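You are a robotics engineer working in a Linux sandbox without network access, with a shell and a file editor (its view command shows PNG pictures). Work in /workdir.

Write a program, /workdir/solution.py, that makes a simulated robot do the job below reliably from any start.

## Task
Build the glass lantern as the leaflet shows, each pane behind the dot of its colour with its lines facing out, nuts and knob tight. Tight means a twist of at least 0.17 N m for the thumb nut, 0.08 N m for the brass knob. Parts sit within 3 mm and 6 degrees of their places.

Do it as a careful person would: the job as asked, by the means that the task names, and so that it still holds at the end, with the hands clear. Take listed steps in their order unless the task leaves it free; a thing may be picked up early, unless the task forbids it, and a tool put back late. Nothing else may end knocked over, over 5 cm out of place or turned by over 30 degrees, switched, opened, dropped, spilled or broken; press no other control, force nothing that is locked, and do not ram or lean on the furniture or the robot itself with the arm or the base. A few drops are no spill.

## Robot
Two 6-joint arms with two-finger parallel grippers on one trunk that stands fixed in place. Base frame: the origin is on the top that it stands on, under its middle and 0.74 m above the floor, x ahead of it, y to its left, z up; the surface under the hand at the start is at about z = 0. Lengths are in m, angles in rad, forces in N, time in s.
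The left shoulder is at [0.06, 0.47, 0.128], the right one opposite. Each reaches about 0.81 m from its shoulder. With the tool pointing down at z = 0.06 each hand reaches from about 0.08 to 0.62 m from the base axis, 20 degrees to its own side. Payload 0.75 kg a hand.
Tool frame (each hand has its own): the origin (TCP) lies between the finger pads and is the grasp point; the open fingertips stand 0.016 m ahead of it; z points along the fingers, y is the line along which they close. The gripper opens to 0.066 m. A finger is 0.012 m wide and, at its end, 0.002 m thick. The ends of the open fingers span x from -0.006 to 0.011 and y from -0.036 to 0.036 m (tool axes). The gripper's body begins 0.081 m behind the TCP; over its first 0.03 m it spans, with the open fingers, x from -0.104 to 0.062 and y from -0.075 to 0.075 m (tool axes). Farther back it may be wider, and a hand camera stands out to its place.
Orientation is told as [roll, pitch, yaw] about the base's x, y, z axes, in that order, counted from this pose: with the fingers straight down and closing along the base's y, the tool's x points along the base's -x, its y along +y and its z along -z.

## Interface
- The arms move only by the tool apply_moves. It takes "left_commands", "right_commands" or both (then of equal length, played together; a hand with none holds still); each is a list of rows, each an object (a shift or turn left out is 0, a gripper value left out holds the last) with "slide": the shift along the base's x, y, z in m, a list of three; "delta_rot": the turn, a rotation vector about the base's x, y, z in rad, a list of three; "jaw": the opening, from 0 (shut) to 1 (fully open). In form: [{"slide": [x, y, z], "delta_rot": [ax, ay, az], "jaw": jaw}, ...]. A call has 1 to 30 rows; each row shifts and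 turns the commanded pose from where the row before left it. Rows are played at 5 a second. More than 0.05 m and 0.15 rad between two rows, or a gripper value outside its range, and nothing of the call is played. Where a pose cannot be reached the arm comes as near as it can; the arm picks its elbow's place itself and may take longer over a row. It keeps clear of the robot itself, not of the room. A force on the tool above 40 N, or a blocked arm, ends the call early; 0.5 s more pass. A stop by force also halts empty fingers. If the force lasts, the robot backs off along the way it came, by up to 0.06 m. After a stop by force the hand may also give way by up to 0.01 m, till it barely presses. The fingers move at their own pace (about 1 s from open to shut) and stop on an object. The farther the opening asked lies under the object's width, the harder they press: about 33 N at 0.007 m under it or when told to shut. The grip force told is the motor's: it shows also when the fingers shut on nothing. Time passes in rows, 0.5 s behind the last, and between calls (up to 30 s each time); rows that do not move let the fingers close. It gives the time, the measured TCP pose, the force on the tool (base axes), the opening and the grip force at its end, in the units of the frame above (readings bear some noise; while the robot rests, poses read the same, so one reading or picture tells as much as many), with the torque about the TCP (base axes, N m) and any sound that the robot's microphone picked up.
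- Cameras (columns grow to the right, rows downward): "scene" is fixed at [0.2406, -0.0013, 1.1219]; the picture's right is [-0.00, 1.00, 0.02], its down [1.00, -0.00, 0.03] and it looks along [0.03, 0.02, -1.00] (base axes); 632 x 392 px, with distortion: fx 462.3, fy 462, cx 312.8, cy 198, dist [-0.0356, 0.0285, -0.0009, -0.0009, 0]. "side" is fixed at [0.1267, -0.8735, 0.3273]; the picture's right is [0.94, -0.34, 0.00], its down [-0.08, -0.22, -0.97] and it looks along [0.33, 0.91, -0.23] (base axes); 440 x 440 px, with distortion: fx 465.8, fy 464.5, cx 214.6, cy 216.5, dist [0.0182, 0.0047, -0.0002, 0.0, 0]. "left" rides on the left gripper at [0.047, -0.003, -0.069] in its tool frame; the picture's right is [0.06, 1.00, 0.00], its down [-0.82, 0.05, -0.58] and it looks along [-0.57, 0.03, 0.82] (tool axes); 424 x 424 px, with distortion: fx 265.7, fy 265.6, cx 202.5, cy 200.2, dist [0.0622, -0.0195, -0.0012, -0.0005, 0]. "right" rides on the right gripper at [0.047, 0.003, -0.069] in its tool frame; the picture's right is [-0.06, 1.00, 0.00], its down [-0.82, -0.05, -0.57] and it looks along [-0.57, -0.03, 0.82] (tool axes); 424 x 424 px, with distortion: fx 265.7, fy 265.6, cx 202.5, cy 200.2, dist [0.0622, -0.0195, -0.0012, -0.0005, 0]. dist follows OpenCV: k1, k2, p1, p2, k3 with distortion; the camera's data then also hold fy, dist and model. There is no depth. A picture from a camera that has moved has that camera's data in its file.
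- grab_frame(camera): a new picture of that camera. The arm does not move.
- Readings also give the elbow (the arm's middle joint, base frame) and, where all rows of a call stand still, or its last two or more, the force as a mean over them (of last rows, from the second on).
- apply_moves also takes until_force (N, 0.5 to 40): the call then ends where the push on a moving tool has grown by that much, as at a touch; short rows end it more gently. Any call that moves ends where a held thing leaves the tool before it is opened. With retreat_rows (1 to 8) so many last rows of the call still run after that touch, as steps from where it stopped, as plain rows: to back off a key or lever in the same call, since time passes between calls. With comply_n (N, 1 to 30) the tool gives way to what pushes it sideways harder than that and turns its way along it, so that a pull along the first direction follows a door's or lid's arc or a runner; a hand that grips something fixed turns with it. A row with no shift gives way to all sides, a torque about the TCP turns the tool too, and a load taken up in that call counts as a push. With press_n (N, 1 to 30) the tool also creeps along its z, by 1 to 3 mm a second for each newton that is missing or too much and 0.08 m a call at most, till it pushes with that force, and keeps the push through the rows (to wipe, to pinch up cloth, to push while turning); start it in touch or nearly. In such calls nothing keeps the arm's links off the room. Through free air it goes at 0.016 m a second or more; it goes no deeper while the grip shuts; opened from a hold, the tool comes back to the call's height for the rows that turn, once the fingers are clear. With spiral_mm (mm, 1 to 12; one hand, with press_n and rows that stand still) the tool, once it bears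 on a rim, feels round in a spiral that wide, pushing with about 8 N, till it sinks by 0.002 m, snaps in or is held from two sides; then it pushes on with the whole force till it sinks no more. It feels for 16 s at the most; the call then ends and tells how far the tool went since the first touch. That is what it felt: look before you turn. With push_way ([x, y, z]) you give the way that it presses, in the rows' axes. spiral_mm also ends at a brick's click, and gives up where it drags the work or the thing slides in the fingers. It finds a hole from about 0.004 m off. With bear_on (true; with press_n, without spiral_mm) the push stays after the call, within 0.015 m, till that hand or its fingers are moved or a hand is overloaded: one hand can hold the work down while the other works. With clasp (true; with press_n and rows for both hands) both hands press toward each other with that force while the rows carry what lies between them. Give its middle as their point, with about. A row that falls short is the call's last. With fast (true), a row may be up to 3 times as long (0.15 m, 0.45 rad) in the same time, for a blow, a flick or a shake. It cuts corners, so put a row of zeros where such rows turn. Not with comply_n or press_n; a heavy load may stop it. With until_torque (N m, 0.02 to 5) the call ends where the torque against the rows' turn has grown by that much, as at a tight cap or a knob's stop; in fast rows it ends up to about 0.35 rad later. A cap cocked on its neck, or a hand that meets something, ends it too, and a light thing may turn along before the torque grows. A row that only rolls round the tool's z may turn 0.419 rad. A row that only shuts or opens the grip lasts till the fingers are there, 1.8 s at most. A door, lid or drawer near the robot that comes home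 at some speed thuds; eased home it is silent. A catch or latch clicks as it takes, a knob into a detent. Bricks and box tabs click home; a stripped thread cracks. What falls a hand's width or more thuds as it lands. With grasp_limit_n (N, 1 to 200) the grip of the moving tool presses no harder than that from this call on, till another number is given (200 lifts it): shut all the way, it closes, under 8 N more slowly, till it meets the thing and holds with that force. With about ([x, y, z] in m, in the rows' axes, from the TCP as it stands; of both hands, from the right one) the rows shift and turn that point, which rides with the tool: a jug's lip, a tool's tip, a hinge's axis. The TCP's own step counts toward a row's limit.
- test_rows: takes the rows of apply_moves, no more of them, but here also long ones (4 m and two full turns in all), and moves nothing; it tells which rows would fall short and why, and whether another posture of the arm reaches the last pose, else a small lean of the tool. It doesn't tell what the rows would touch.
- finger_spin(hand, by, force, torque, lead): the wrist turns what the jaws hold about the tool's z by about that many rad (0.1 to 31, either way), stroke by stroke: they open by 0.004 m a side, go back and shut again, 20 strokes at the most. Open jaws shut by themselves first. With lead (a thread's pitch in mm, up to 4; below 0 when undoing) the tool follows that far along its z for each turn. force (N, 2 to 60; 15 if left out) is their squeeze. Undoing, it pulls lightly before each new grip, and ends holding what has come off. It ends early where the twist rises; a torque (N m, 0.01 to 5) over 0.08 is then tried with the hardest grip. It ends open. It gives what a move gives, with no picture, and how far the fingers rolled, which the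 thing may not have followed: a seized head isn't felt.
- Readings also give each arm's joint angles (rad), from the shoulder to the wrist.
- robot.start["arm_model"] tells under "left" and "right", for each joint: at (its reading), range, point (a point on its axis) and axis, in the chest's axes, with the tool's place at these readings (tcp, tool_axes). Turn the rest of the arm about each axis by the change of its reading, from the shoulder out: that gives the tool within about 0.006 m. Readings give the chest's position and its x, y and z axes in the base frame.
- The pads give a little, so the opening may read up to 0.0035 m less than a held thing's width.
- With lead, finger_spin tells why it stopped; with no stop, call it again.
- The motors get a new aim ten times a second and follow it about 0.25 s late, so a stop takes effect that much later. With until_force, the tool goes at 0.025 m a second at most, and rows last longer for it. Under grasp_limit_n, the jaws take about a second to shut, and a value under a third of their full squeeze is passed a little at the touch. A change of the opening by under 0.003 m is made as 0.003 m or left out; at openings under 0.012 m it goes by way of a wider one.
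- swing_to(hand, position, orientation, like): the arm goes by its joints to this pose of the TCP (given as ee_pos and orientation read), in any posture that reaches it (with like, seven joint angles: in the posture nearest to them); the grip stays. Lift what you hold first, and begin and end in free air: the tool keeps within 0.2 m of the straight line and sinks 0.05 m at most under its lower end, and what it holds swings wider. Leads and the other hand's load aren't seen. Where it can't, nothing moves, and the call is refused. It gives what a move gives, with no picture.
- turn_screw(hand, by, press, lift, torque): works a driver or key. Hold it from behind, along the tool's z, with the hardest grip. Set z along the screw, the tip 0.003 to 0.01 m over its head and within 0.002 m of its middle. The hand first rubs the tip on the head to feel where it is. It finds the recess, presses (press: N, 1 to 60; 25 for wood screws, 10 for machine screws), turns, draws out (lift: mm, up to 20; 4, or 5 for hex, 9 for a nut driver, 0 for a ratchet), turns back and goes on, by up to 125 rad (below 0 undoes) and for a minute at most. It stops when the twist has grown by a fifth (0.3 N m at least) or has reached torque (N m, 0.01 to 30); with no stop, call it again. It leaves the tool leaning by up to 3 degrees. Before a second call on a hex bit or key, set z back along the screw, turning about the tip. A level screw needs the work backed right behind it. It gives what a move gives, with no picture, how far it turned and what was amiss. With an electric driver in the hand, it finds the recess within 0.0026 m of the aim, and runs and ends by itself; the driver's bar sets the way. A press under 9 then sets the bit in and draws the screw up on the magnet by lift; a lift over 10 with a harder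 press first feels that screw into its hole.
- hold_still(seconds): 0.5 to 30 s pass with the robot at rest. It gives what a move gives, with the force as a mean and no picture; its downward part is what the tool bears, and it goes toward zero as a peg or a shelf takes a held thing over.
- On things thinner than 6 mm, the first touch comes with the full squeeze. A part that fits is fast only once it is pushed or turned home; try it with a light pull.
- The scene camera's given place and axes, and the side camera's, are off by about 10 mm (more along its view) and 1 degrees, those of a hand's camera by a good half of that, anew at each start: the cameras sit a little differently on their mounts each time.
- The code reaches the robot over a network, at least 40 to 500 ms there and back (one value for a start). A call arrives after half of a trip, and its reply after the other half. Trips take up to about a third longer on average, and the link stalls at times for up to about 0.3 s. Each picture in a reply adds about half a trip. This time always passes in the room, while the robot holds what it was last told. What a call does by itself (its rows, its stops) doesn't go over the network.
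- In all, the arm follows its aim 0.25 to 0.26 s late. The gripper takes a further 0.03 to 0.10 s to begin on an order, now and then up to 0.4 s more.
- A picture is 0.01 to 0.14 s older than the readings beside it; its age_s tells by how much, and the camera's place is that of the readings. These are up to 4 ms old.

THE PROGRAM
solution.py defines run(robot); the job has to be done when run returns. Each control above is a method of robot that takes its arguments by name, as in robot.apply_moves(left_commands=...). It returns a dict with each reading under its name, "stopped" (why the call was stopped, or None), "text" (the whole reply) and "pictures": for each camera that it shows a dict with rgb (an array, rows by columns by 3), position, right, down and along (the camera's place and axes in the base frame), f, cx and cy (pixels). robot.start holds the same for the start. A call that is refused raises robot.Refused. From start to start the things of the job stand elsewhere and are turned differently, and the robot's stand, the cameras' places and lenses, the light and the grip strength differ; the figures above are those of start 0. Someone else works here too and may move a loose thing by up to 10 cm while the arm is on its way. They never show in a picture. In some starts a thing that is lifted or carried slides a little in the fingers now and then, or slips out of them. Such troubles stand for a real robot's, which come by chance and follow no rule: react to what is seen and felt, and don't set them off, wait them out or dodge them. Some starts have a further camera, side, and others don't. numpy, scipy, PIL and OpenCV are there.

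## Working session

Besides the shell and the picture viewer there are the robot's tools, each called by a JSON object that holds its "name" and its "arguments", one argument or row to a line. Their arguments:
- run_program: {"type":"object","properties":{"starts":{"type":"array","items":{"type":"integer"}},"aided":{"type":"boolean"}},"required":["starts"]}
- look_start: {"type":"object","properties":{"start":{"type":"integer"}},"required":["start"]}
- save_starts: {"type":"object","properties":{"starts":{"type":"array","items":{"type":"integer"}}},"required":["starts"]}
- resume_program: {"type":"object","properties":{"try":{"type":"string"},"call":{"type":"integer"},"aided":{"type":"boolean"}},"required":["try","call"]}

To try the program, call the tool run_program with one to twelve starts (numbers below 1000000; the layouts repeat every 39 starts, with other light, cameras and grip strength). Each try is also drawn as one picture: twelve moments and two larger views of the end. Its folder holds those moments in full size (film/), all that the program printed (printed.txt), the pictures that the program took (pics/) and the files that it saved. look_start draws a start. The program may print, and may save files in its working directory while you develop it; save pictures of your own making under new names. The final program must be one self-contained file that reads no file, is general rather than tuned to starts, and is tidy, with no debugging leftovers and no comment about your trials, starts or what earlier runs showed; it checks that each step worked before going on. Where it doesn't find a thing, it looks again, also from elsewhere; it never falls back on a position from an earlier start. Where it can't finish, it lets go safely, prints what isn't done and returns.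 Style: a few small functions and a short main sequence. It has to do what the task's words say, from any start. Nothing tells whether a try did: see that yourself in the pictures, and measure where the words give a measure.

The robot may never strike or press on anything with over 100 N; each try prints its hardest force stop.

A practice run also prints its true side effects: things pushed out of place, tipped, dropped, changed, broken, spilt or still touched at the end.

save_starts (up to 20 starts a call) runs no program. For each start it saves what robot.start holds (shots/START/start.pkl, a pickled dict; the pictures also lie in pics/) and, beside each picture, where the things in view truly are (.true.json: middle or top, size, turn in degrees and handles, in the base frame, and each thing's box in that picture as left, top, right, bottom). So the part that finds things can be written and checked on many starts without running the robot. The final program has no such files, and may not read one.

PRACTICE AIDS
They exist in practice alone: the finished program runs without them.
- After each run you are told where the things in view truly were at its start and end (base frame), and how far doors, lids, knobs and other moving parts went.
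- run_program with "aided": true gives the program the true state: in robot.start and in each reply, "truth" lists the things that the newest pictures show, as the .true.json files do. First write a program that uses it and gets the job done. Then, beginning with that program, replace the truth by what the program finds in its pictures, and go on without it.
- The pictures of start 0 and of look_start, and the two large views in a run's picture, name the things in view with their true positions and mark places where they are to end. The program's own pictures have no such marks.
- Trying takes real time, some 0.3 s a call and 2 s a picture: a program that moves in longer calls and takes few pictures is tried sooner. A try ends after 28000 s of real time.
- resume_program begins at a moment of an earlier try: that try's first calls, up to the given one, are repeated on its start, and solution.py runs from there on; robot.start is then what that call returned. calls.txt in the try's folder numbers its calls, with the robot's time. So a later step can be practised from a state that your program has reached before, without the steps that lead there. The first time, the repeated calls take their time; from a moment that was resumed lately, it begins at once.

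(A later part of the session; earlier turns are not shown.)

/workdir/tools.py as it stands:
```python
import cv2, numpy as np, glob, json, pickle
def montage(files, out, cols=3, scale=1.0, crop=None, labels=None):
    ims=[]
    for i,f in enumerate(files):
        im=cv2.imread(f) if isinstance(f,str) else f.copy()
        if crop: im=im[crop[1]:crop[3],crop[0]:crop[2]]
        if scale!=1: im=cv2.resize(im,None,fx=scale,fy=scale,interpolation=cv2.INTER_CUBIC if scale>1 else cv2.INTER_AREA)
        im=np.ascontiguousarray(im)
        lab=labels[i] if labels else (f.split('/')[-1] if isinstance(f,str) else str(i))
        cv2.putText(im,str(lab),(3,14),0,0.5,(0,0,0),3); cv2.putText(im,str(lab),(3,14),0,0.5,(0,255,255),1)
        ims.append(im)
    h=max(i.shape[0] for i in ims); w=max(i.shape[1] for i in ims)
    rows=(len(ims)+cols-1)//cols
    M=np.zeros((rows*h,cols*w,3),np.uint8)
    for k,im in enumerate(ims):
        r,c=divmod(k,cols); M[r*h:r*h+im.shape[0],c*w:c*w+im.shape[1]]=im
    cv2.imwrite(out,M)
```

View /workdir/tmp/m1.png

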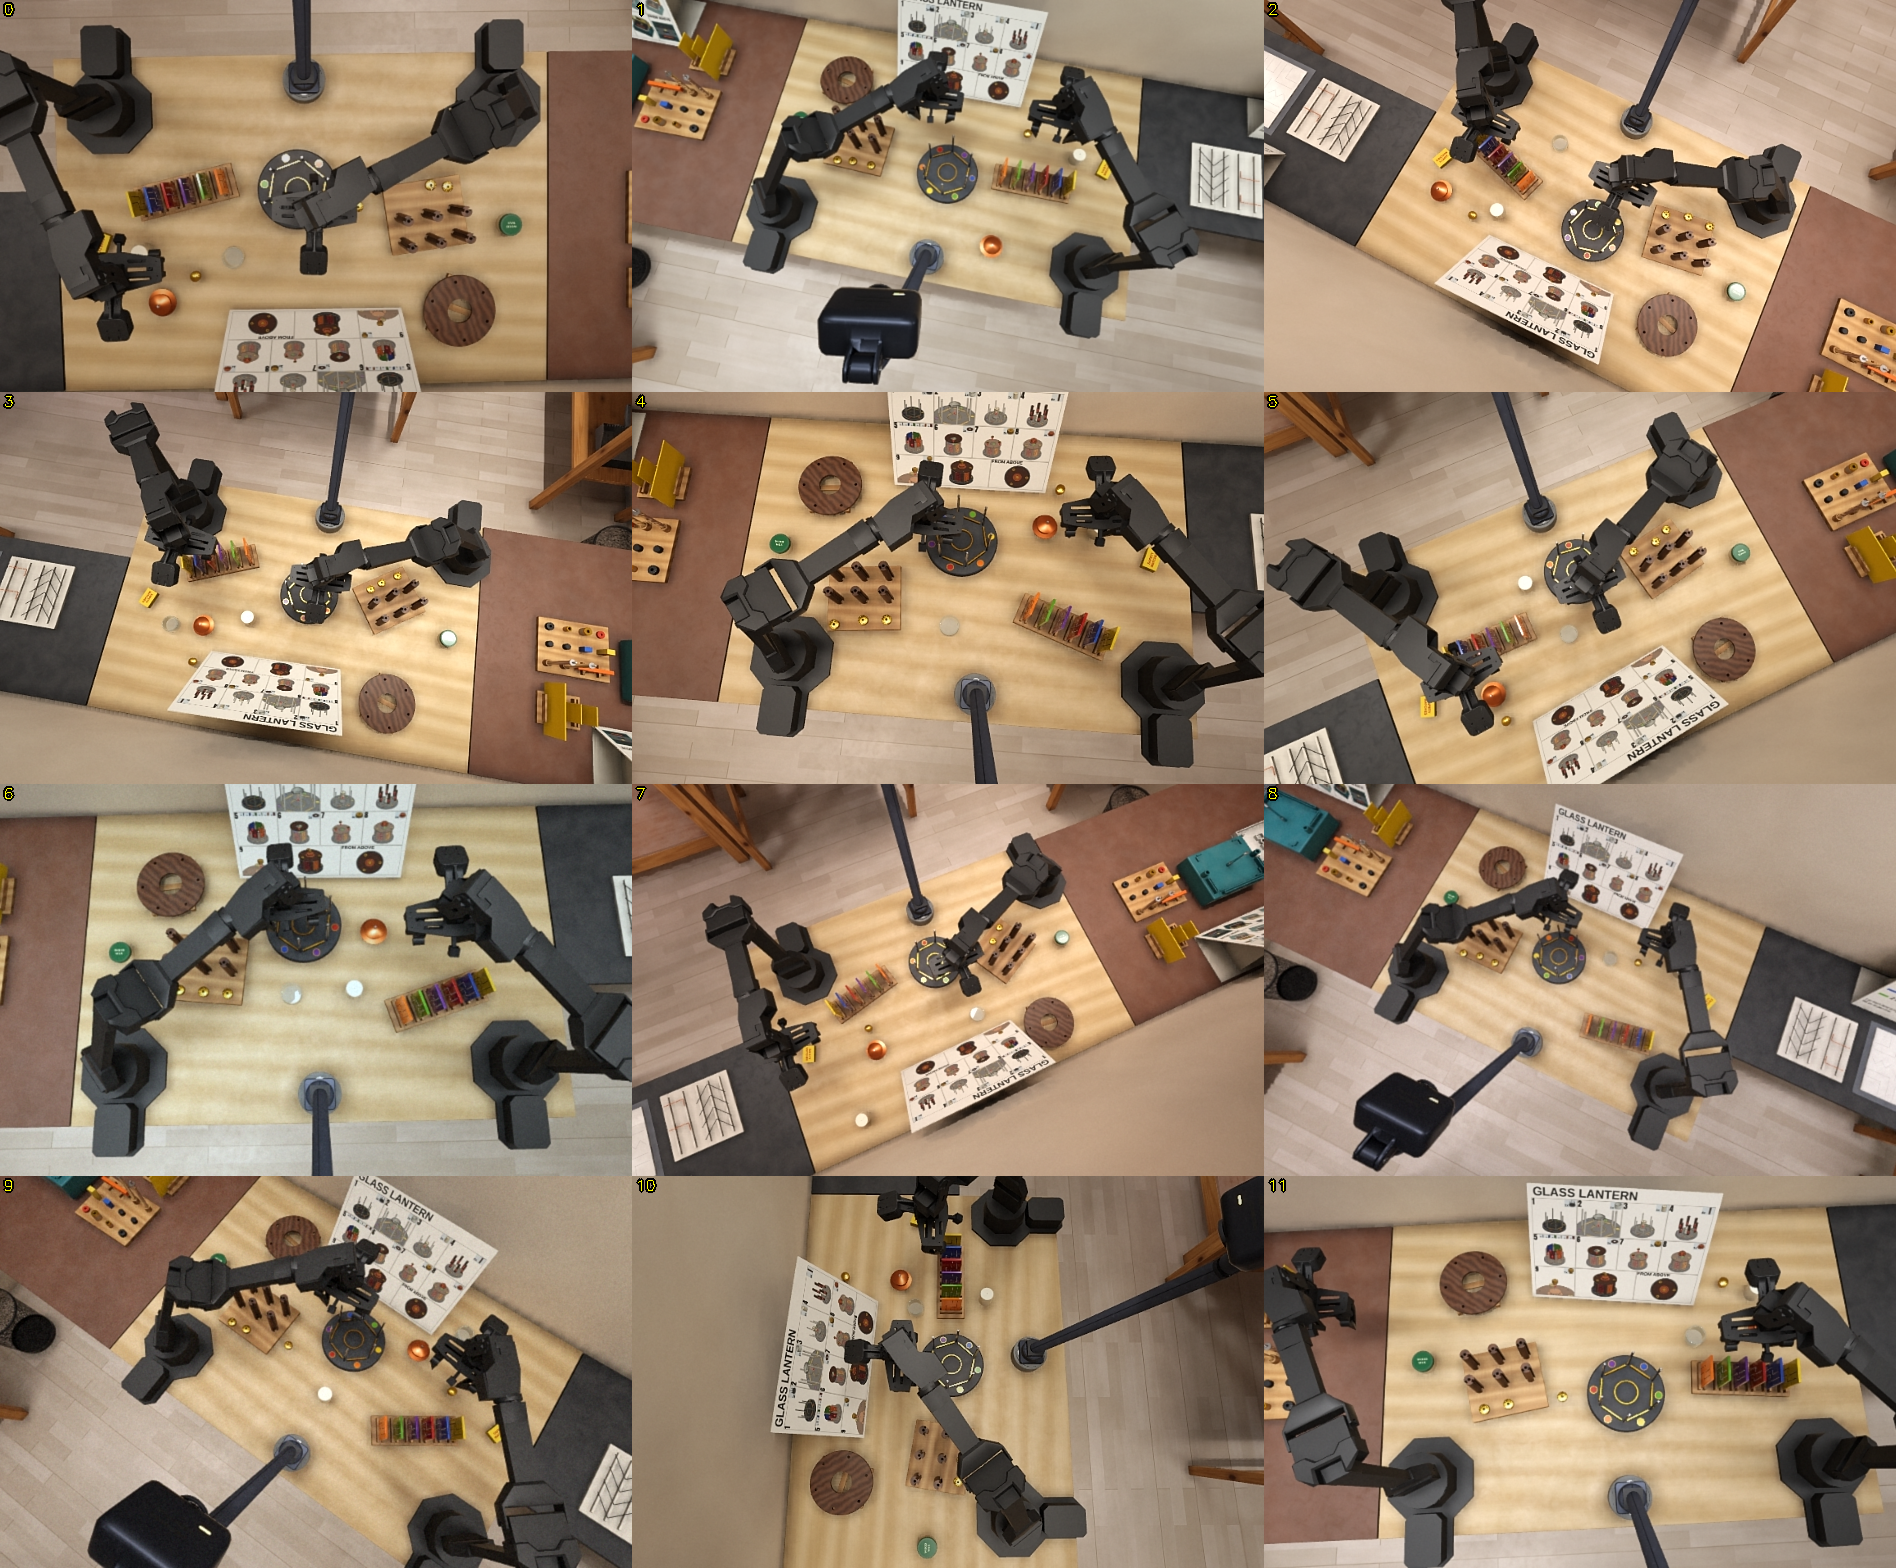

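View /workdir/tmp/m2.png

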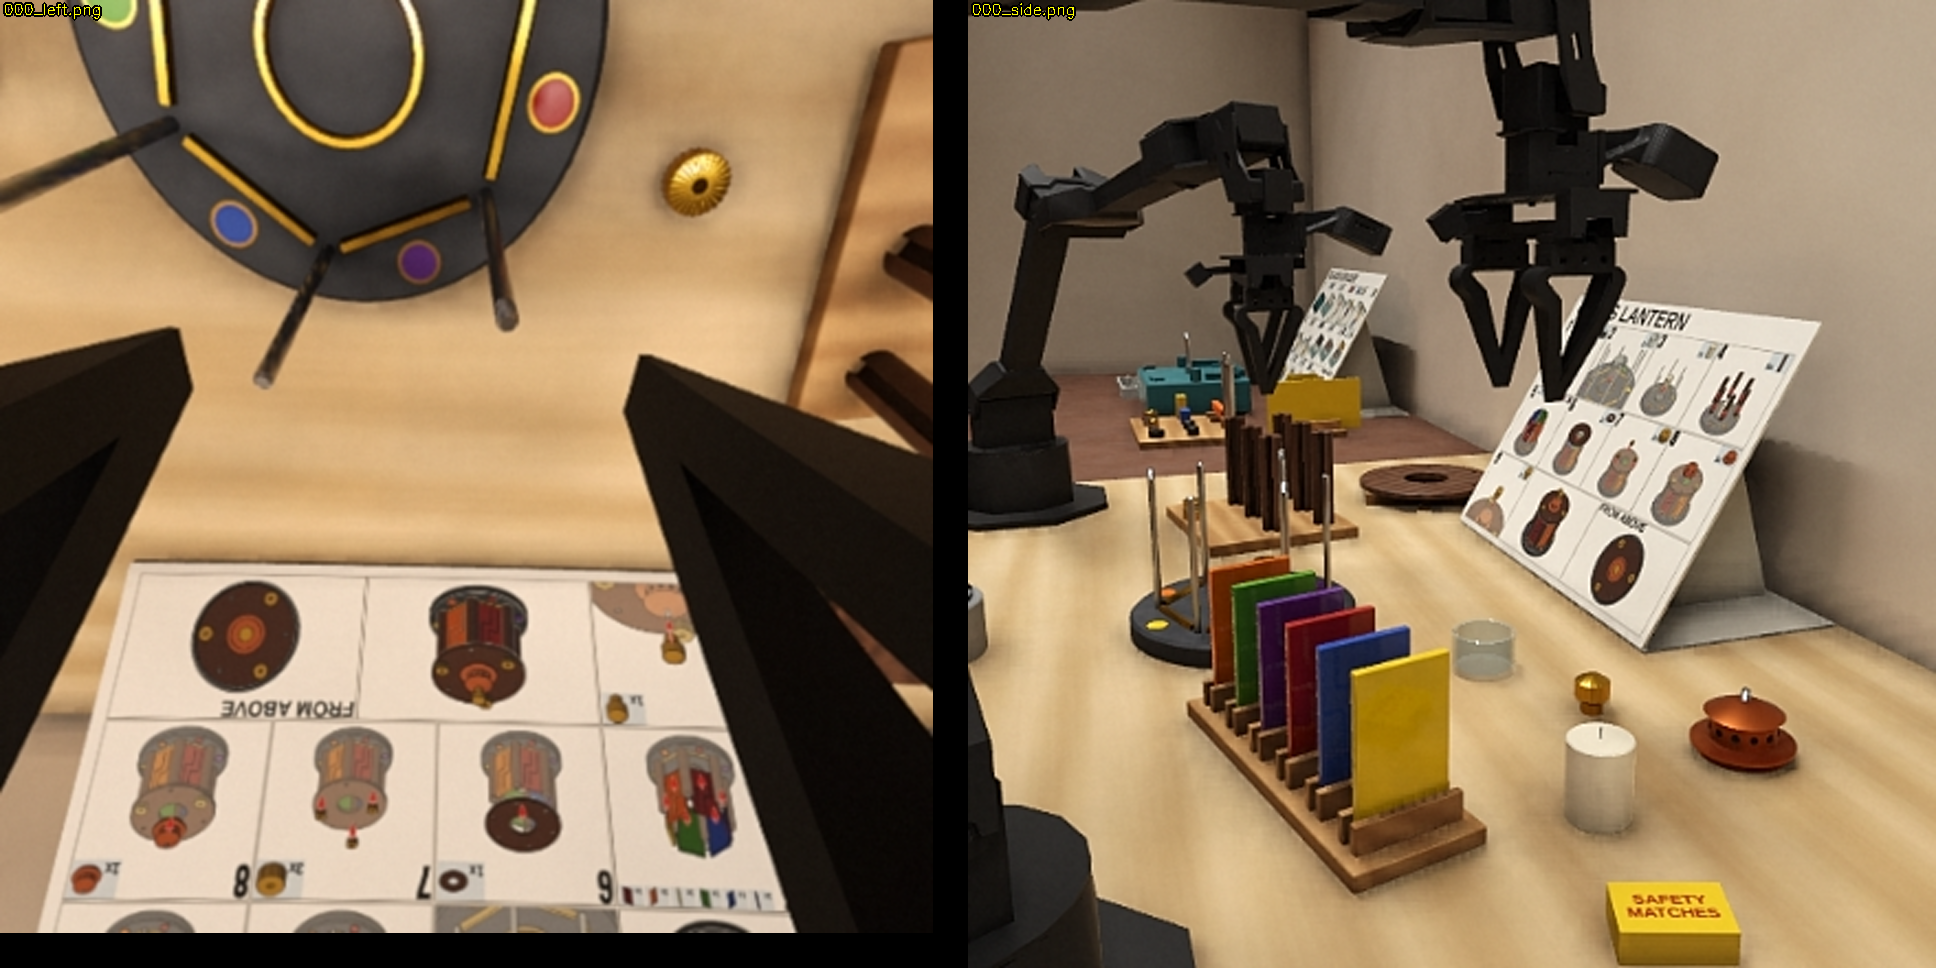

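```bash
cd /workdir; python3 -c "
from tools import *
montage([f'shots/{i}/pics/000_scene.png' for i in range(12,27)],'tmp/m1.png',3,1.0,labels=list(range(12,27)))
montage([f'shots/{i}/pics/000_scene.png' for i in range(27,39)],'tmp/m2.png',3,1.0,labels=list(range(27,39)))
for i in range(39):
    T={}
    posts=set()
    for f in glob.glob(f'shots/{i}/pics/*.true.json'):
        for t in json.load(open(f))['things']:
            if t['name']=='grooved post': posts.add((tuple(t['centre'][:2]),t['yaw']))
            else: T[t['name']]=t
    def s(n):
        t=T.get(n); return '   none   ' if t is None else '%.3f %.3f %4d'%(t['centre'][0],t['centre'][1],t['yaw'])
    P=np.array([p[0] for p in posts])
    pn=[T[k] for k in T if 'pane' in k]
    pc=np.mean([p['centre'] for p in pn],0)
    order=''.join(p['name'][0] for p in sorted(pn,key=lambda p:p['centre'][1]))
    st=pickle.load(open(f'shots/{i}/start.pkl','rb'))
    print(i,'B',s('slate lantern base'),'|cup',s('glass candle cup')[:12],'|can',s('votive candle')[:12],'|ring',s('top ring'),'|posts',P.mean(0).round(3),len(P),set(p[1] for p in posts),'|panes',pc[:2].round(3),set(p['yaw'] for p in pn),order, st['pictures']['scene']['position'].round(2), st['pictures']['scene']['rgb'].shape[:2],round(st['pictures']['scene']['f']),st['pictures']['left']['rgb'].shape[:2],round(st['pictures']['left']['f']))
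"
```

```text
0 B 0.256 -0.020  170 |cup 0.416 -0.177 |can 0.399 -0.393 |ring 0.558 0.368 -112 |posts [0.349 0.292] 6 {8.0} |panes [ 0.258 -0.289] {-167.0} ybrpgo [ 0.24 -0.    1.12] (392, 632) 462 (424, 424) 266
1 B 0.268 -0.009  118 |cup 0.457 0.141  |can 0.398 -0.402 |ring 0.523 0.384 -105 |posts [0.332 0.287] 6 {-2.0} |panes [ 0.29  -0.275] {-180.0} ybrpgo [-0.08 -0.06  1.09] (392, 632) 355 (424, 424) 266
2 B 0.374 0.027  104 |cup 0.172 -0.188 |can 0.452 -0.258 |ring 0.528 0.345 -108 |posts [0.307 0.281] 6 {9.0} |panes [ 0.308 -0.31 ] {163.0} ybrpgo [0.51 0.02 1.13] (392, 632) 372 (424, 424) 266
3 B 0.281 -0.025   87 |cup 0.452 -0.451 |can 0.391 -0.205 |ring 0.580 0.270 -108 |posts [0.273 0.252] 6 {33.0} |panes [ 0.219 -0.338] {-158.0} ybrpgo [0.5  0.01 1.1 ] (392, 632) 336 (424, 424) 266
4 B 0.395 0.058 -108 |cup 0.165 0.074  |can 0.449 -0.302 |ring 0.531 0.431  -86 |posts [0.247 0.302] 6 {5.0} |panes [ 0.185 -0.217] {160.0} ybrpgo [0.02 0.06 1.07] (392, 632) 413 (424, 424) 266
5 B 0.200 0.030  -97 |cup 0.357 -0.066 |can 0.179 -0.119 |ring 0.577 0.315  -81 |posts [0.291 0.279] 6 {10.0} |panes [ 0.29  -0.275] {-180.0} ybrpgo [ 0.43 -0.08  1.07] (392, 632) 370 (424, 424) 266
6 B 0.414 0.032   -7 |cup 0.238 0.064  |can 0.242 -0.088 |ring 0.531 0.374  -83 |posts [0.332 0.271] 6 {-5.0} |panes [ 0.215 -0.292] {-162.0} ybrpgo [0.05 0.01 1.08] (392, 632) 435 (424, 424) 266
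7 B 0.198 -0.024  -84 |cup 0.432 0.037  |can 0.599 -0.449 |ring 0.558 0.256  -96 |posts [0.276 0.234] 6 {29.0} |panes [ 0.206 -0.307] {-166.0} ybrpgo [ 0.5  -0.13  1.14] (392, 632) 324 (424, 424) 266
8 B 0.314 0.033   83 |cup 0.383 -0.133 |can 0.441 -0.373 |ring 0.541 0.380 -111 |posts [0.284 0.289] 6 {0.0} |panes [ 0.153 -0.259] {-170.0} ybrpgo [ 0.05 -0.17  1.11] (392, 632) 324 (424, 424) 266
9 B 0.376 0.042 -110 |cup 0.580 -0.225 |can 0.185 0.017  |ring 0.554 0.394 -100 |posts [0.304 0.324] 6 {-2.0} |panes [ 0.248 -0.25 ] {-146.0} ybrpgo [ 0.02 -0.08  1.03] (392, 632) 351 (424, 424) 266
10 B 0.231 0.030   78 |cup 0.341 -0.148 |can 0.124 -0.182 |ring 0.541 0.369 -105 |posts [0.29  0.296] 6 {-9.0} |panes [ 0.232 -0.24 ] {180.0} ybrpgo [0.27 0.25 1.06] (392, 632) 354 (424, 424) 266
11 B 0.248 -0.010  172 |cup 0.385 -0.194 |can 0.498 -0.360 |ring 0.559 0.367  -80 |posts [0.317 0.293] 6 {10.0} |panes [ 0.272 -0.299] {175.0} ybrpgo [0.05 0.12 1.13] (392, 632) 451 (424, 424) 266
12 B 0.324 0.041  177 |cup 0.334 -0.122 |can 0.407 -0.327 |ring 0.525 0.412  -64 |posts [0.271 0.32 ] 6 {-3.0} |panes [ 0.221 -0.245] {-169.0} ybrpgo [0.34 0.3  1.08] (392, 632) 308 (424, 424) 266
13 B 0.369 0.011  121 |cup 0.472 -0.212 |can 0.287 -0.442 |ring 0.517 0.379  -93 |posts [0.256 0.272] 6 {7.0} |panes [ 0.29  -0.275] {-180.0} ybrpgo [-0.05 -0.18  1.08] (392, 632) 368 (424, 424) 266
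14 B 0.346 -0.004   -6 |cup 0.440 -0.239 |can 0.147 -0.063 |ring 0.615 0.316  -92 |posts [0.266 0.294] 6 {15.0} |panes [ 0.226 -0.272] {147.0} ybrpgo [0.58 0.02 1.47] (392, 632) 502 (424, 424) 266
15 B 0.274 -0.040    5 |cup 0.080 -0.177 |can 0.447 -0.112 |ring 0.529 0.307  -88 |posts [0.278 0.229] 6 {-2.0} |panes [ 0.274 -0.329] {179.0} ybrpgo [ 0.21 -0.26  1.04] (392, 632) 332 (424, 424) 266
16 B 0.339 0.039  175 |cup 0.122 -0.076 |can 0.297 -0.447 |ring 0.567 0.310  -60 |posts [0.293 0.281] 6 {-12.0} |panes [ 0.304 -0.245] {174.0} ybrpgo [0.62 0.16 1.07] (392, 632) 360 (424, 424) 266
17 B 0.220 0.024   94 |cup 0.427 -0.031 |can 0.135 -0.341 |ring 0.477 0.429  -96 |posts [0.269 0.26 ] 6 {4.0} |panes [ 0.318 -0.26 ] {-178.0} ybrpgo [0.33 0.48 1.11] (392, 632) 337 (424, 424) 266
18 B 0.386 -0.053   35 |cup 0.189 -0.009 |can 0.119 -0.299 |ring 0.539 0.271  -97 |posts [0.317 0.268] 6 {32.0} |panes [ 0.29  -0.325] {-180.0} ybrpgo [0.05 0.25 1.12] (392, 632) 398 (424, 424) 266
19 B 0.177 -0.019   75 |cup 0.486 -0.402 |can 0.362 -0.043 |ring 0.574 0.324  -59 |posts [0.281 0.275] 6 {-6.0} |panes [ 0.243 -0.29 ] {-164.0} ybrpgo [-0.11 -0.14  1.41] (392, 632) 502 (424, 424) 266
20 B 0.349 -0.008  -64 |cup 0.415 -0.204 |can 0.188 -0.265 |ring 0.540 0.353  -82 |posts [0.276 0.283] 6 {-26.0} |panes [ 0.287 -0.289] {177.0} ybrpgo [0.01 0.01 1.03] (392, 632) 502 (424, 424) 266
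21 B 0.296 -0.029   95 |cup 0.104 -0.130 |can 0.404 -0.469 |ring 0.437 0.322 -100 |posts [0.236 0.253] 6 {1.0} |panes [ 0.242 -0.292] {178.0} ybrpgo [0.5  0.12 1.09] (392, 632) 380 (424, 424) 266
22 B 0.190 -0.006 -112 |cup 0.547 -0.465 |can 0.460 -0.184 |ring 0.520 0.354  -82 |posts [0.278 0.287] 6 {12.0} |panes [ 0.339 -0.291] {165.0} ybrpgo [ 0.46 -0.06  1.2 ] (392, 632) 361 (424, 424) 266
23 B 0.271 -0.033   84 |cup 0.095 -0.138 |can 0.408 -0.365 |ring 0.505 0.381  -73 |posts [0.282 0.274] 6 {-18.0} |panes [ 0.29  -0.275] {-180.0} ybrpgo [0.12 0.2  1.07] (392, 632) 397 (424, 424) 266
24 B 0.181 0.020   12 |cup 0.444 0.044  |can 0.166 -0.177 |ring 0.596 0.352 -107 |posts [0.268 0.282] 6 {-19.0} |panes [ 0.308 -0.302] {170.0} ybrpgo [-0.06 -0.07  1.41] (392, 632) 502 (424, 424) 266
25 B 0.390 0.049   93 |cup 0.104 -0.271 |can 0.241 0.000  |ring 0.512 0.399 -104 |posts [0.253 0.277] 6 {-21.0} |panes [ 0.326 -0.287] {159.0} ybrpgo [0.63 0.01 1.1 ] (392, 632) 426 (424, 424) 266
26 B 0.233 0.038  178 |cup 0.461 -0.377 |can 0.156 -0.113 |ring 0.508 0.359  -97 |posts [0.248 0.283] 6 {14.0} |panes [ 0.252 -0.298] {178.0} ybrpgo [ 0.04 -0.09  1.08] (392, 632) 382 (424, 424) 266
27 B 0.281 0.059  -51 |cup 0.519 -0.245 |can 0.327 -0.184 |ring 0.460 0.448  -86 |posts [0.27 0.33] 6 {-4.0} |panes [ 0.19  -0.221] {-179.0} ybrpgo [-0.08 -0.12  1.1 ] (392, 632) 346 (424, 424) 266
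28 B 0.371 -0.050  176 |cup 0.211 -0.115 |can 0.509 -0.229 |ring 0.562 0.300  -65 |posts [0.288 0.223] 6 {-2.0} |panes [ 0.397 -0.31 ] {-171.0} ybrpgo [ 0.06 -0.15  1.06] (392, 632) 484 (424, 424) 266
29 B 0.351 -0.017  -99 |cup 0.108 0.025  |can 0.472 -0.415 |ring 0.540 0.367  -93 |posts [0.329 0.3  ] 6 {1.0} |panes [ 0.235 -0.283] {172.0} ybrpgo [0.04 0.25 1.06] (392, 632) 380 (424, 424) 266
30 B 0.354 0.016   77 |cup 0.174 -0.086 |can 0.530 -0.379 |ring 0.524 0.362 -112 |posts [0.26  0.264] 6 {-20.0} |panes [ 0.255 -0.305] {175.0} ybrpgo [0.39 0.16 1.13] (392, 632) 293 (424, 424) 266
31 B 0.221 -0.011    7 |cup 0.468 -0.137 |can 0.388 -0.186 |ring 0.575 0.363  -63 |posts [0.297 0.286] 6 {-27.0} |panes [ 0.249 -0.29 ] {164.0} ybrpgo [0.21 0.07 1.12] (392, 632) 321 (424, 424) 266
32 B 0.176 0.024    8 |cup 0.512 -0.252 |can 0.370 -0.313 |ring 0.512 0.396  -83 |posts [0.278 0.303] 6 {-5.0} |panes [ 0.265 -0.25 ] {178.0} ybrpgo [0.4  0.56 1.35] (392, 632) 449 (424, 424) 266
33 B 0.334 -0.063  -16 |cup 0.127 -0.034 |can 0.436 -0.290 |ring 0.532 0.300  -73 |posts [0.266 0.236] 6 {-31.0} |panes [ 0.245 -0.349] {160.0} ybrpgo [-0.08 -0.04  1.12] (392, 632) 467 (424, 424) 266
34 B 0.359 0.026  -80 |cup 0.194 -0.008 |can 0.388 -0.324 |ring 0.517 0.432  -95 |posts [0.322 0.336] 6 {-6.0} |panes [ 0.186 -0.229] {-178.0} ybrpgo [ 0.   -0.05  1.06] (392, 632) 377 (424, 424) 266
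35 B 0.246 0.017    2 |cup 0.446 -0.080 |can 0.498 -0.343 |ring 0.542 0.336 -105 |posts [0.336 0.303] 6 {-7.0} |panes [ 0.316 -0.232] {-165.0} ybrpgo [0.35 0.16 1.18] (392, 632) 365 (424, 424) 266
36 B 0.300 0.050  -90 |cup 0.412 -0.310 |can 0.402 -0.107 |ring 0.568 0.360  -70 |posts [0.273 0.352] 6 {-7.0} |panes [ 0.174 -0.214] {158.0} ybrpgo [0.34 0.37 1.07] (392, 632) 332 (424, 424) 266
37 B 0.307 -0.063 -175 |cup 0.192 -0.513 |can 0.627 -0.364 |ring 0.524 0.285 -108 |posts [0.306 0.26 ] 6 {18.0} |panes [ 0.283 -0.309] {143.0} ybrpgo [ 0.45 -0.02  1.15] (392, 632) 384 (424, 424) 266
38 B 0.374 0.062  -88 |cup 0.100 0.010  |can 0.304 -0.200 |ring 0.519 0.398 -108 |posts [0.279 0.355] 6 {-6.0} |panes [ 0.116 -0.214] {156.0} ybrpgo [-0.01  0.13  1.07] (392, 632) 464 (424, 424) 266
```

View /workdir/tmp/m1.png

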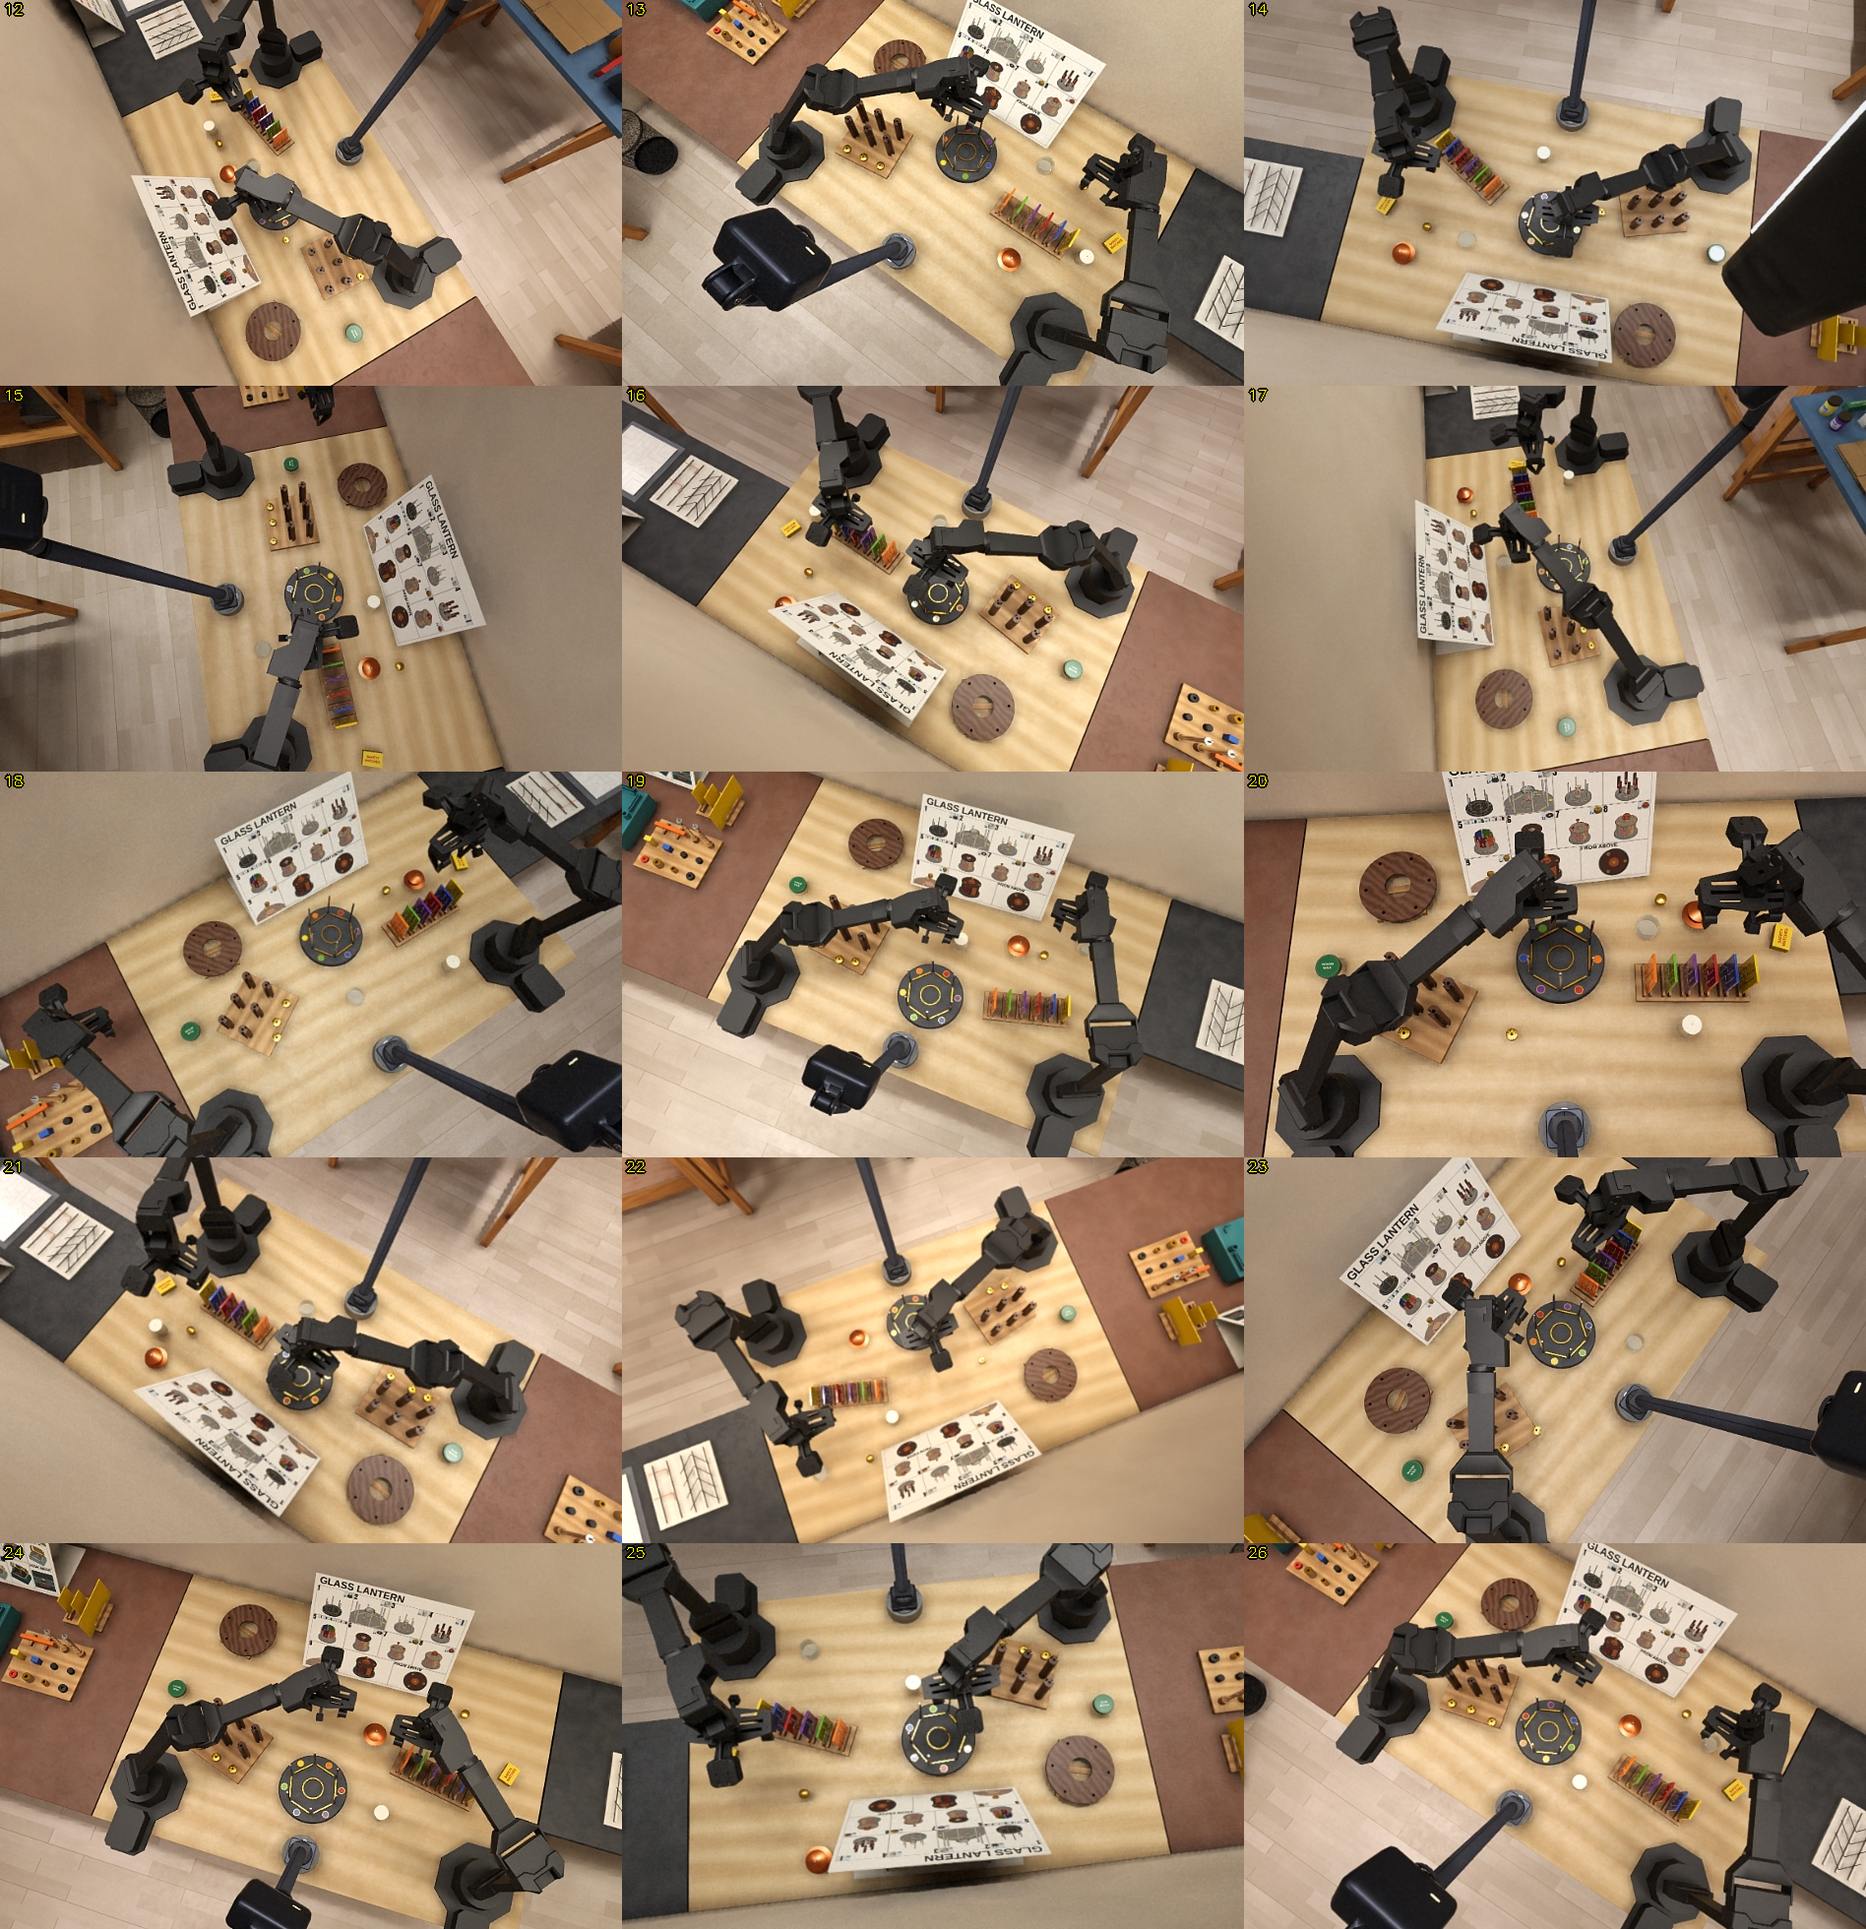

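```bash
cd /workdir; cat > solution.py <<'EOF'
import numpy as np, pickle, time
from scipy.spatial.transform import Rotation as Rot
R0=np.diag([-1.,1,-1])
def rot(rpy): return Rot.from_euler('xyz',rpy).as_matrix()@R0
LOG=[]
def run(robot):
    st={'r':robot.start}
    cmd={h:(np.array(robot.start[h+'_ee_pos']),rot(robot.start[h+'_orientation'])) for h in('left','right')}
    def go(h,p,rpy,jaw=None,step=0.04):
        p=np.array(p,float);R=rot(rpy)
        p0,Rc=cmd[h]
        dv=Rot.from_matrix(R@Rc.T).as_rotvec()
        n=int(max(1,np.ceil(np.linalg.norm(p-p0)/step),np.ceil(np.linalg.norm(dv)/0.13)))
        rows=[{'slide':list((p-p0)/n),'delta_rot':list(dv/n)} for _ in range(n)]
        if jaw is not None:
            for r in rows:r['jaw']=jaw
        while rows:
            t=time.time()
            r=robot.apply_moves(**{h+'_commands':rows[:30]});rows=rows[30:]
        cmd[h]=(p,R);st['r']=r
        print(h,'cmd',p,rpy,'got',r[h+'_ee_pos'],r[h+'_orientation'],r[h+'_ft_force'],r['stopped'],r['time'],list(r['pictures']),time.time()-t)
        return r
    def snap(c):
        r=robot.grab_frame(camera=c)
        LOG.append({k:v for k,v in r.items()})
        return r
    r=go('left',[0.40,0.02,0.22],[0,-0.35,0]);print(r['text'])
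    r=snap('left');print(r['text'],list(r))
    for y in (0.13,0.02,-0.09):
        go('left',[0.50,y,0.17],[0,-0.45,0]);snap('left')
        go('left',[0.47,y,0.11],[0,-0.45,0]);snap('left')
        go('left',[0.46,y,0.2],[0,-0.45,0])
    go('left',[0.30,0.29,0.25],[0,0,0])
    go('left',[0.32,0.29,0.16],[0,0.3,0]);snap('left')
    go('left',[0.25,0.29,0.16],[0,0.3,0]);snap('left')
    go('left',[0.52,0.36,0.2],[0,0.3,0]);snap('left')
    go('left',[0.52,0.36,0.1],[0,0.3,0]);snap('left')
    go('left',[0.52,0.36,0.2],[0,0.3,0])
    go('left',[0.22,-0.02,0.22],[0,0.4,0]);snap('left')
    go('left',[0.12,0.02,0.18],[0,0.,0]);snap('left')
    go('left',[0.3,0.4,0.3],[0,0.,0]);snap('scene')
    go('right',[0.25,-0.29,0.18],[0,0.3,0]);snap('right')
    go('right',[0.25,-0.29,0.22],[0,0.0,-1.3])
    go('right',[0.22,-0.12,0.16],[0,0.0,-1.3]);snap('right')
    go('right',[0.35,-0.3,0.22],[0,0.0,0])
    go('right',[0.44,-0.3,0.08],[0,0.0,0]);snap('right')
    snap('side')
    pickle.dump(LOG,open('log.pkl','wb'))
EOF
```

```text
(no output)
```

{"name": "run_program", "arguments": {
  "starts": [0]
}}

```text
start 0: the program ran to its end; ended at 55 s after 42 calls; force stops 0; side effects: none; picture: runs/003_start0/film.png
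truly, at the start (base frame, m): slate lantern base middle [0.256, -0.02, 0.072], turned 170.0 degrees; grooved post middle [0.31, 0.352, 0.067], turned 8.0 degrees; grooved post middle [0.319, 0.288, 0.067], turned 8.0 degrees; grooved post middle [0.328, 0.224, 0.067], turned 8.0 degrees; grooved post middle [0.369, 0.361, 0.067], turned 8.0 degrees; grooved post middle [0.378, 0.297, 0.067], turned 8.0 degrees; grooved post middle [0.388, 0.232, 0.067], turned 8.0 degrees; red pane middle [0.263, -0.309, 0.062], turned -167.0 degrees; orange pane middle [0.235, -0.192, 0.062], turned -167.0 degrees; yellow pane middle [0.281, -0.386, 0.062], turned -167.0 degrees; green pane middle [0.244, -0.231, 0.062], turned -167.0 degrees; blue pane middle [0.272, -0.348, 0.062], turned -167.0 degrees; purple pane middle [0.254, -0.27, 0.062], turned -167.0 degrees; glass candle cup middle [0.416, -0.177, 0.016], turned -16.0 degrees; votive candle middle [0.399, -0.393, 0.025], turned 49.0 degrees; top ring middle [0.558, 0.368, 0.02], turned -112.0 degrees
truly, at the end (base frame, m): slate lantern base middle [0.256, -0.02, 0.072], turned 170.0 degrees; grooved post middle [0.31, 0.352, 0.067], turned 8.0 degrees; grooved post middle [0.319, 0.288, 0.067], turned 8.0 degrees; grooved post middle [0.328, 0.224, 0.067], turned 8.0 degrees; grooved post middle [0.369, 0.361, 0.067], turned 8.0 degrees; grooved post middle [0.378, 0.297, 0.067], turned 8.0 degrees; grooved post middle [0.388, 0.232, 0.067], turned 8.0 degrees; red pane middle [0.263, -0.309, 0.062], turned -167.0 degrees; orange pane middle [0.235, -0.192, 0.062], turned -167.0 degrees; yellow pane middle [0.281, -0.386, 0.062], turned -167.0 degrees; green pane middle [0.244, -0.231, 0.062], turned -167.0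 degrees; blue pane middle [0.272, -0.348, 0.062], turned -167.0 degrees; purple pane middle [0.254, -0.27, 0.062], turned -167.0 degrees; glass candle cup middle [0.416, -0.177, 0.016], turned -16.0 degrees; votive candle middle [0.399, -0.393, 0.025], turned 49.0 degrees; top ring middle [0.558, 0.368, 0.02], turned -112.0 degrees
] [0.007, -0.44, -0.005] [-10.0, 16.1, -8.0] None 13.3 [] 0.9890604019165039
left cmd [ 0.5  -0.09  0.17] [0, -0.45, 0] got [0.4625, 0.0173, 0.2003] [-0.011, -0.449, 0.0] [-6.5, 8.2, -1.9] None 14.4 [] 0.6530203819274902
left cmd [ 0.47 -0.09  0.11] [0, -0.45, 0] got [0.4314, 0.0178, 0.116] [0.032, -0.419, -0.019] [15.7, -25.0, 1.6] None 16.3 [] 0.844271183013916
left cmd [ 0.46 -0.09  0.2 ] [0, -0.45, 0] got [0.4209, 0.0182, 0.2296] [-0.01, -0.45, 0.002] [-13.7, 23.1, -10.4] None 18.4 [] 0.9799368381500244
left cmd [0.3  0.29 0.25] [0, 0, 0] got [0.2641, 0.3937, 0.2859] [-0.017, -0.003, -0.002] [8.8, -5.3, 7.3] None 21.4 [] 1.9500813484191895
left cmd [0.32 0.29 0.16] [0, 0.3, 0] got [0.2796, 0.3953, 0.2008] [-0.017, 0.283, 0.0] [0.7, -1.9, 5.4] None 22.9 [] 1.3817784786224365
left cmd [0.25 0.29 0.16] [0, 0.3, 0] got [0.2158, 0.3972, 0.194] [-0.012, 0.301, 0.002] [10.4, -3.1, 2.8] None 24.7 [] 0.9290640354156494
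left cmd [0.52 0.36 0.2 ] [0, 0.3, 0] got [0.4815, 0.466, 0.2333] [-0.021, 0.302, -0.002] [-19.8, 0.5, -9.7] None 27.7 [] 1.5756840705871582
left cmd [0.52 0.36 0.1 ] [0, 0.3, 0] got [0.4822, 0.4678, 0.1339] [-0.021, 0.306, 0.0] [9.2, -0.7, 4.9] None 29.7 [] 1.0326149463653564
left cmd [0.52 0.36 0.2 ] [0, 0.3, 0] got [0.4818, 0.4684, 0.2272] [-0.019, 0.314, -0.002] [-13.9, 0.6, -8.4] None 31.7 [] 1.0846214294433594
left cmd [ 0.22 -0.02  0.22] [0, 0.4, 0] got [0.1814, 0.0911, 0.2536] [-0.003, 0.389, 0.009] [-6.0, 14.1, -7.1] None 35.2 [] 2.1551175117492676
left cmd [0.12 0.02 0.18] [0, 0.0, 0] got [0.0815, 0.1238, 0.2076] [0.01, 0.0, 0.0] [0.7, -14.9, 5.0] None 37.4 [] 1.071770429611206
left cmd [0.3 0.4 0.3] [0, 0.0, 0] got [0.2616, 0.5035, 0.3352] [-0.021, -0.003, -0.001] [-6.7, -2.5, -11.0] None 41.0 [] 2.1211299896240234
right cmd [ 0.25 -0.29  0.18] [0, 0.3, 0] got [0.2511, -0.2909, 0.1811] [-0.016, 0.3, -0.007] [9.7, 5.8, 2.2] None 43.3 [] 1.1863131523132324
right cmd [ 0.25 -0.29  0.22] [0, 0.0, -1.3] got [0.2499, -0.29, 0.2154] [-0.023, -0.03, -1.299] [0.7, -0.8, -6.7] None 46.9 [] 2.038085460662842
right cmd [ 0.22 -0.12  0.16] [0, 0.0, -1.3] got [0.2162, -0.1252, 0.1608] [-0.005, -0.033, -1.302] [-4.8, -9.8, -2.6] None 48.7 [] 1.4853134155273438
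right cmd [ 0.35 -0.3   0.22] [0, 0.0, 0] got [0.3489, -0.2995, 0.2133] [-0.012, 0.011, -0.004] [-1.8, -0.6, -7.1] None 52.1 [] 1.8085248470306396
right cmd [ 0.44 -0.3   0.08] [0, 0.0, 0] got [0.4335, -0.3038, 0.0825] [-0.003, 0.004, -0.002] [-11.4, -5.1, -0.4] None 54.0 [] 1.3538482189178467
```

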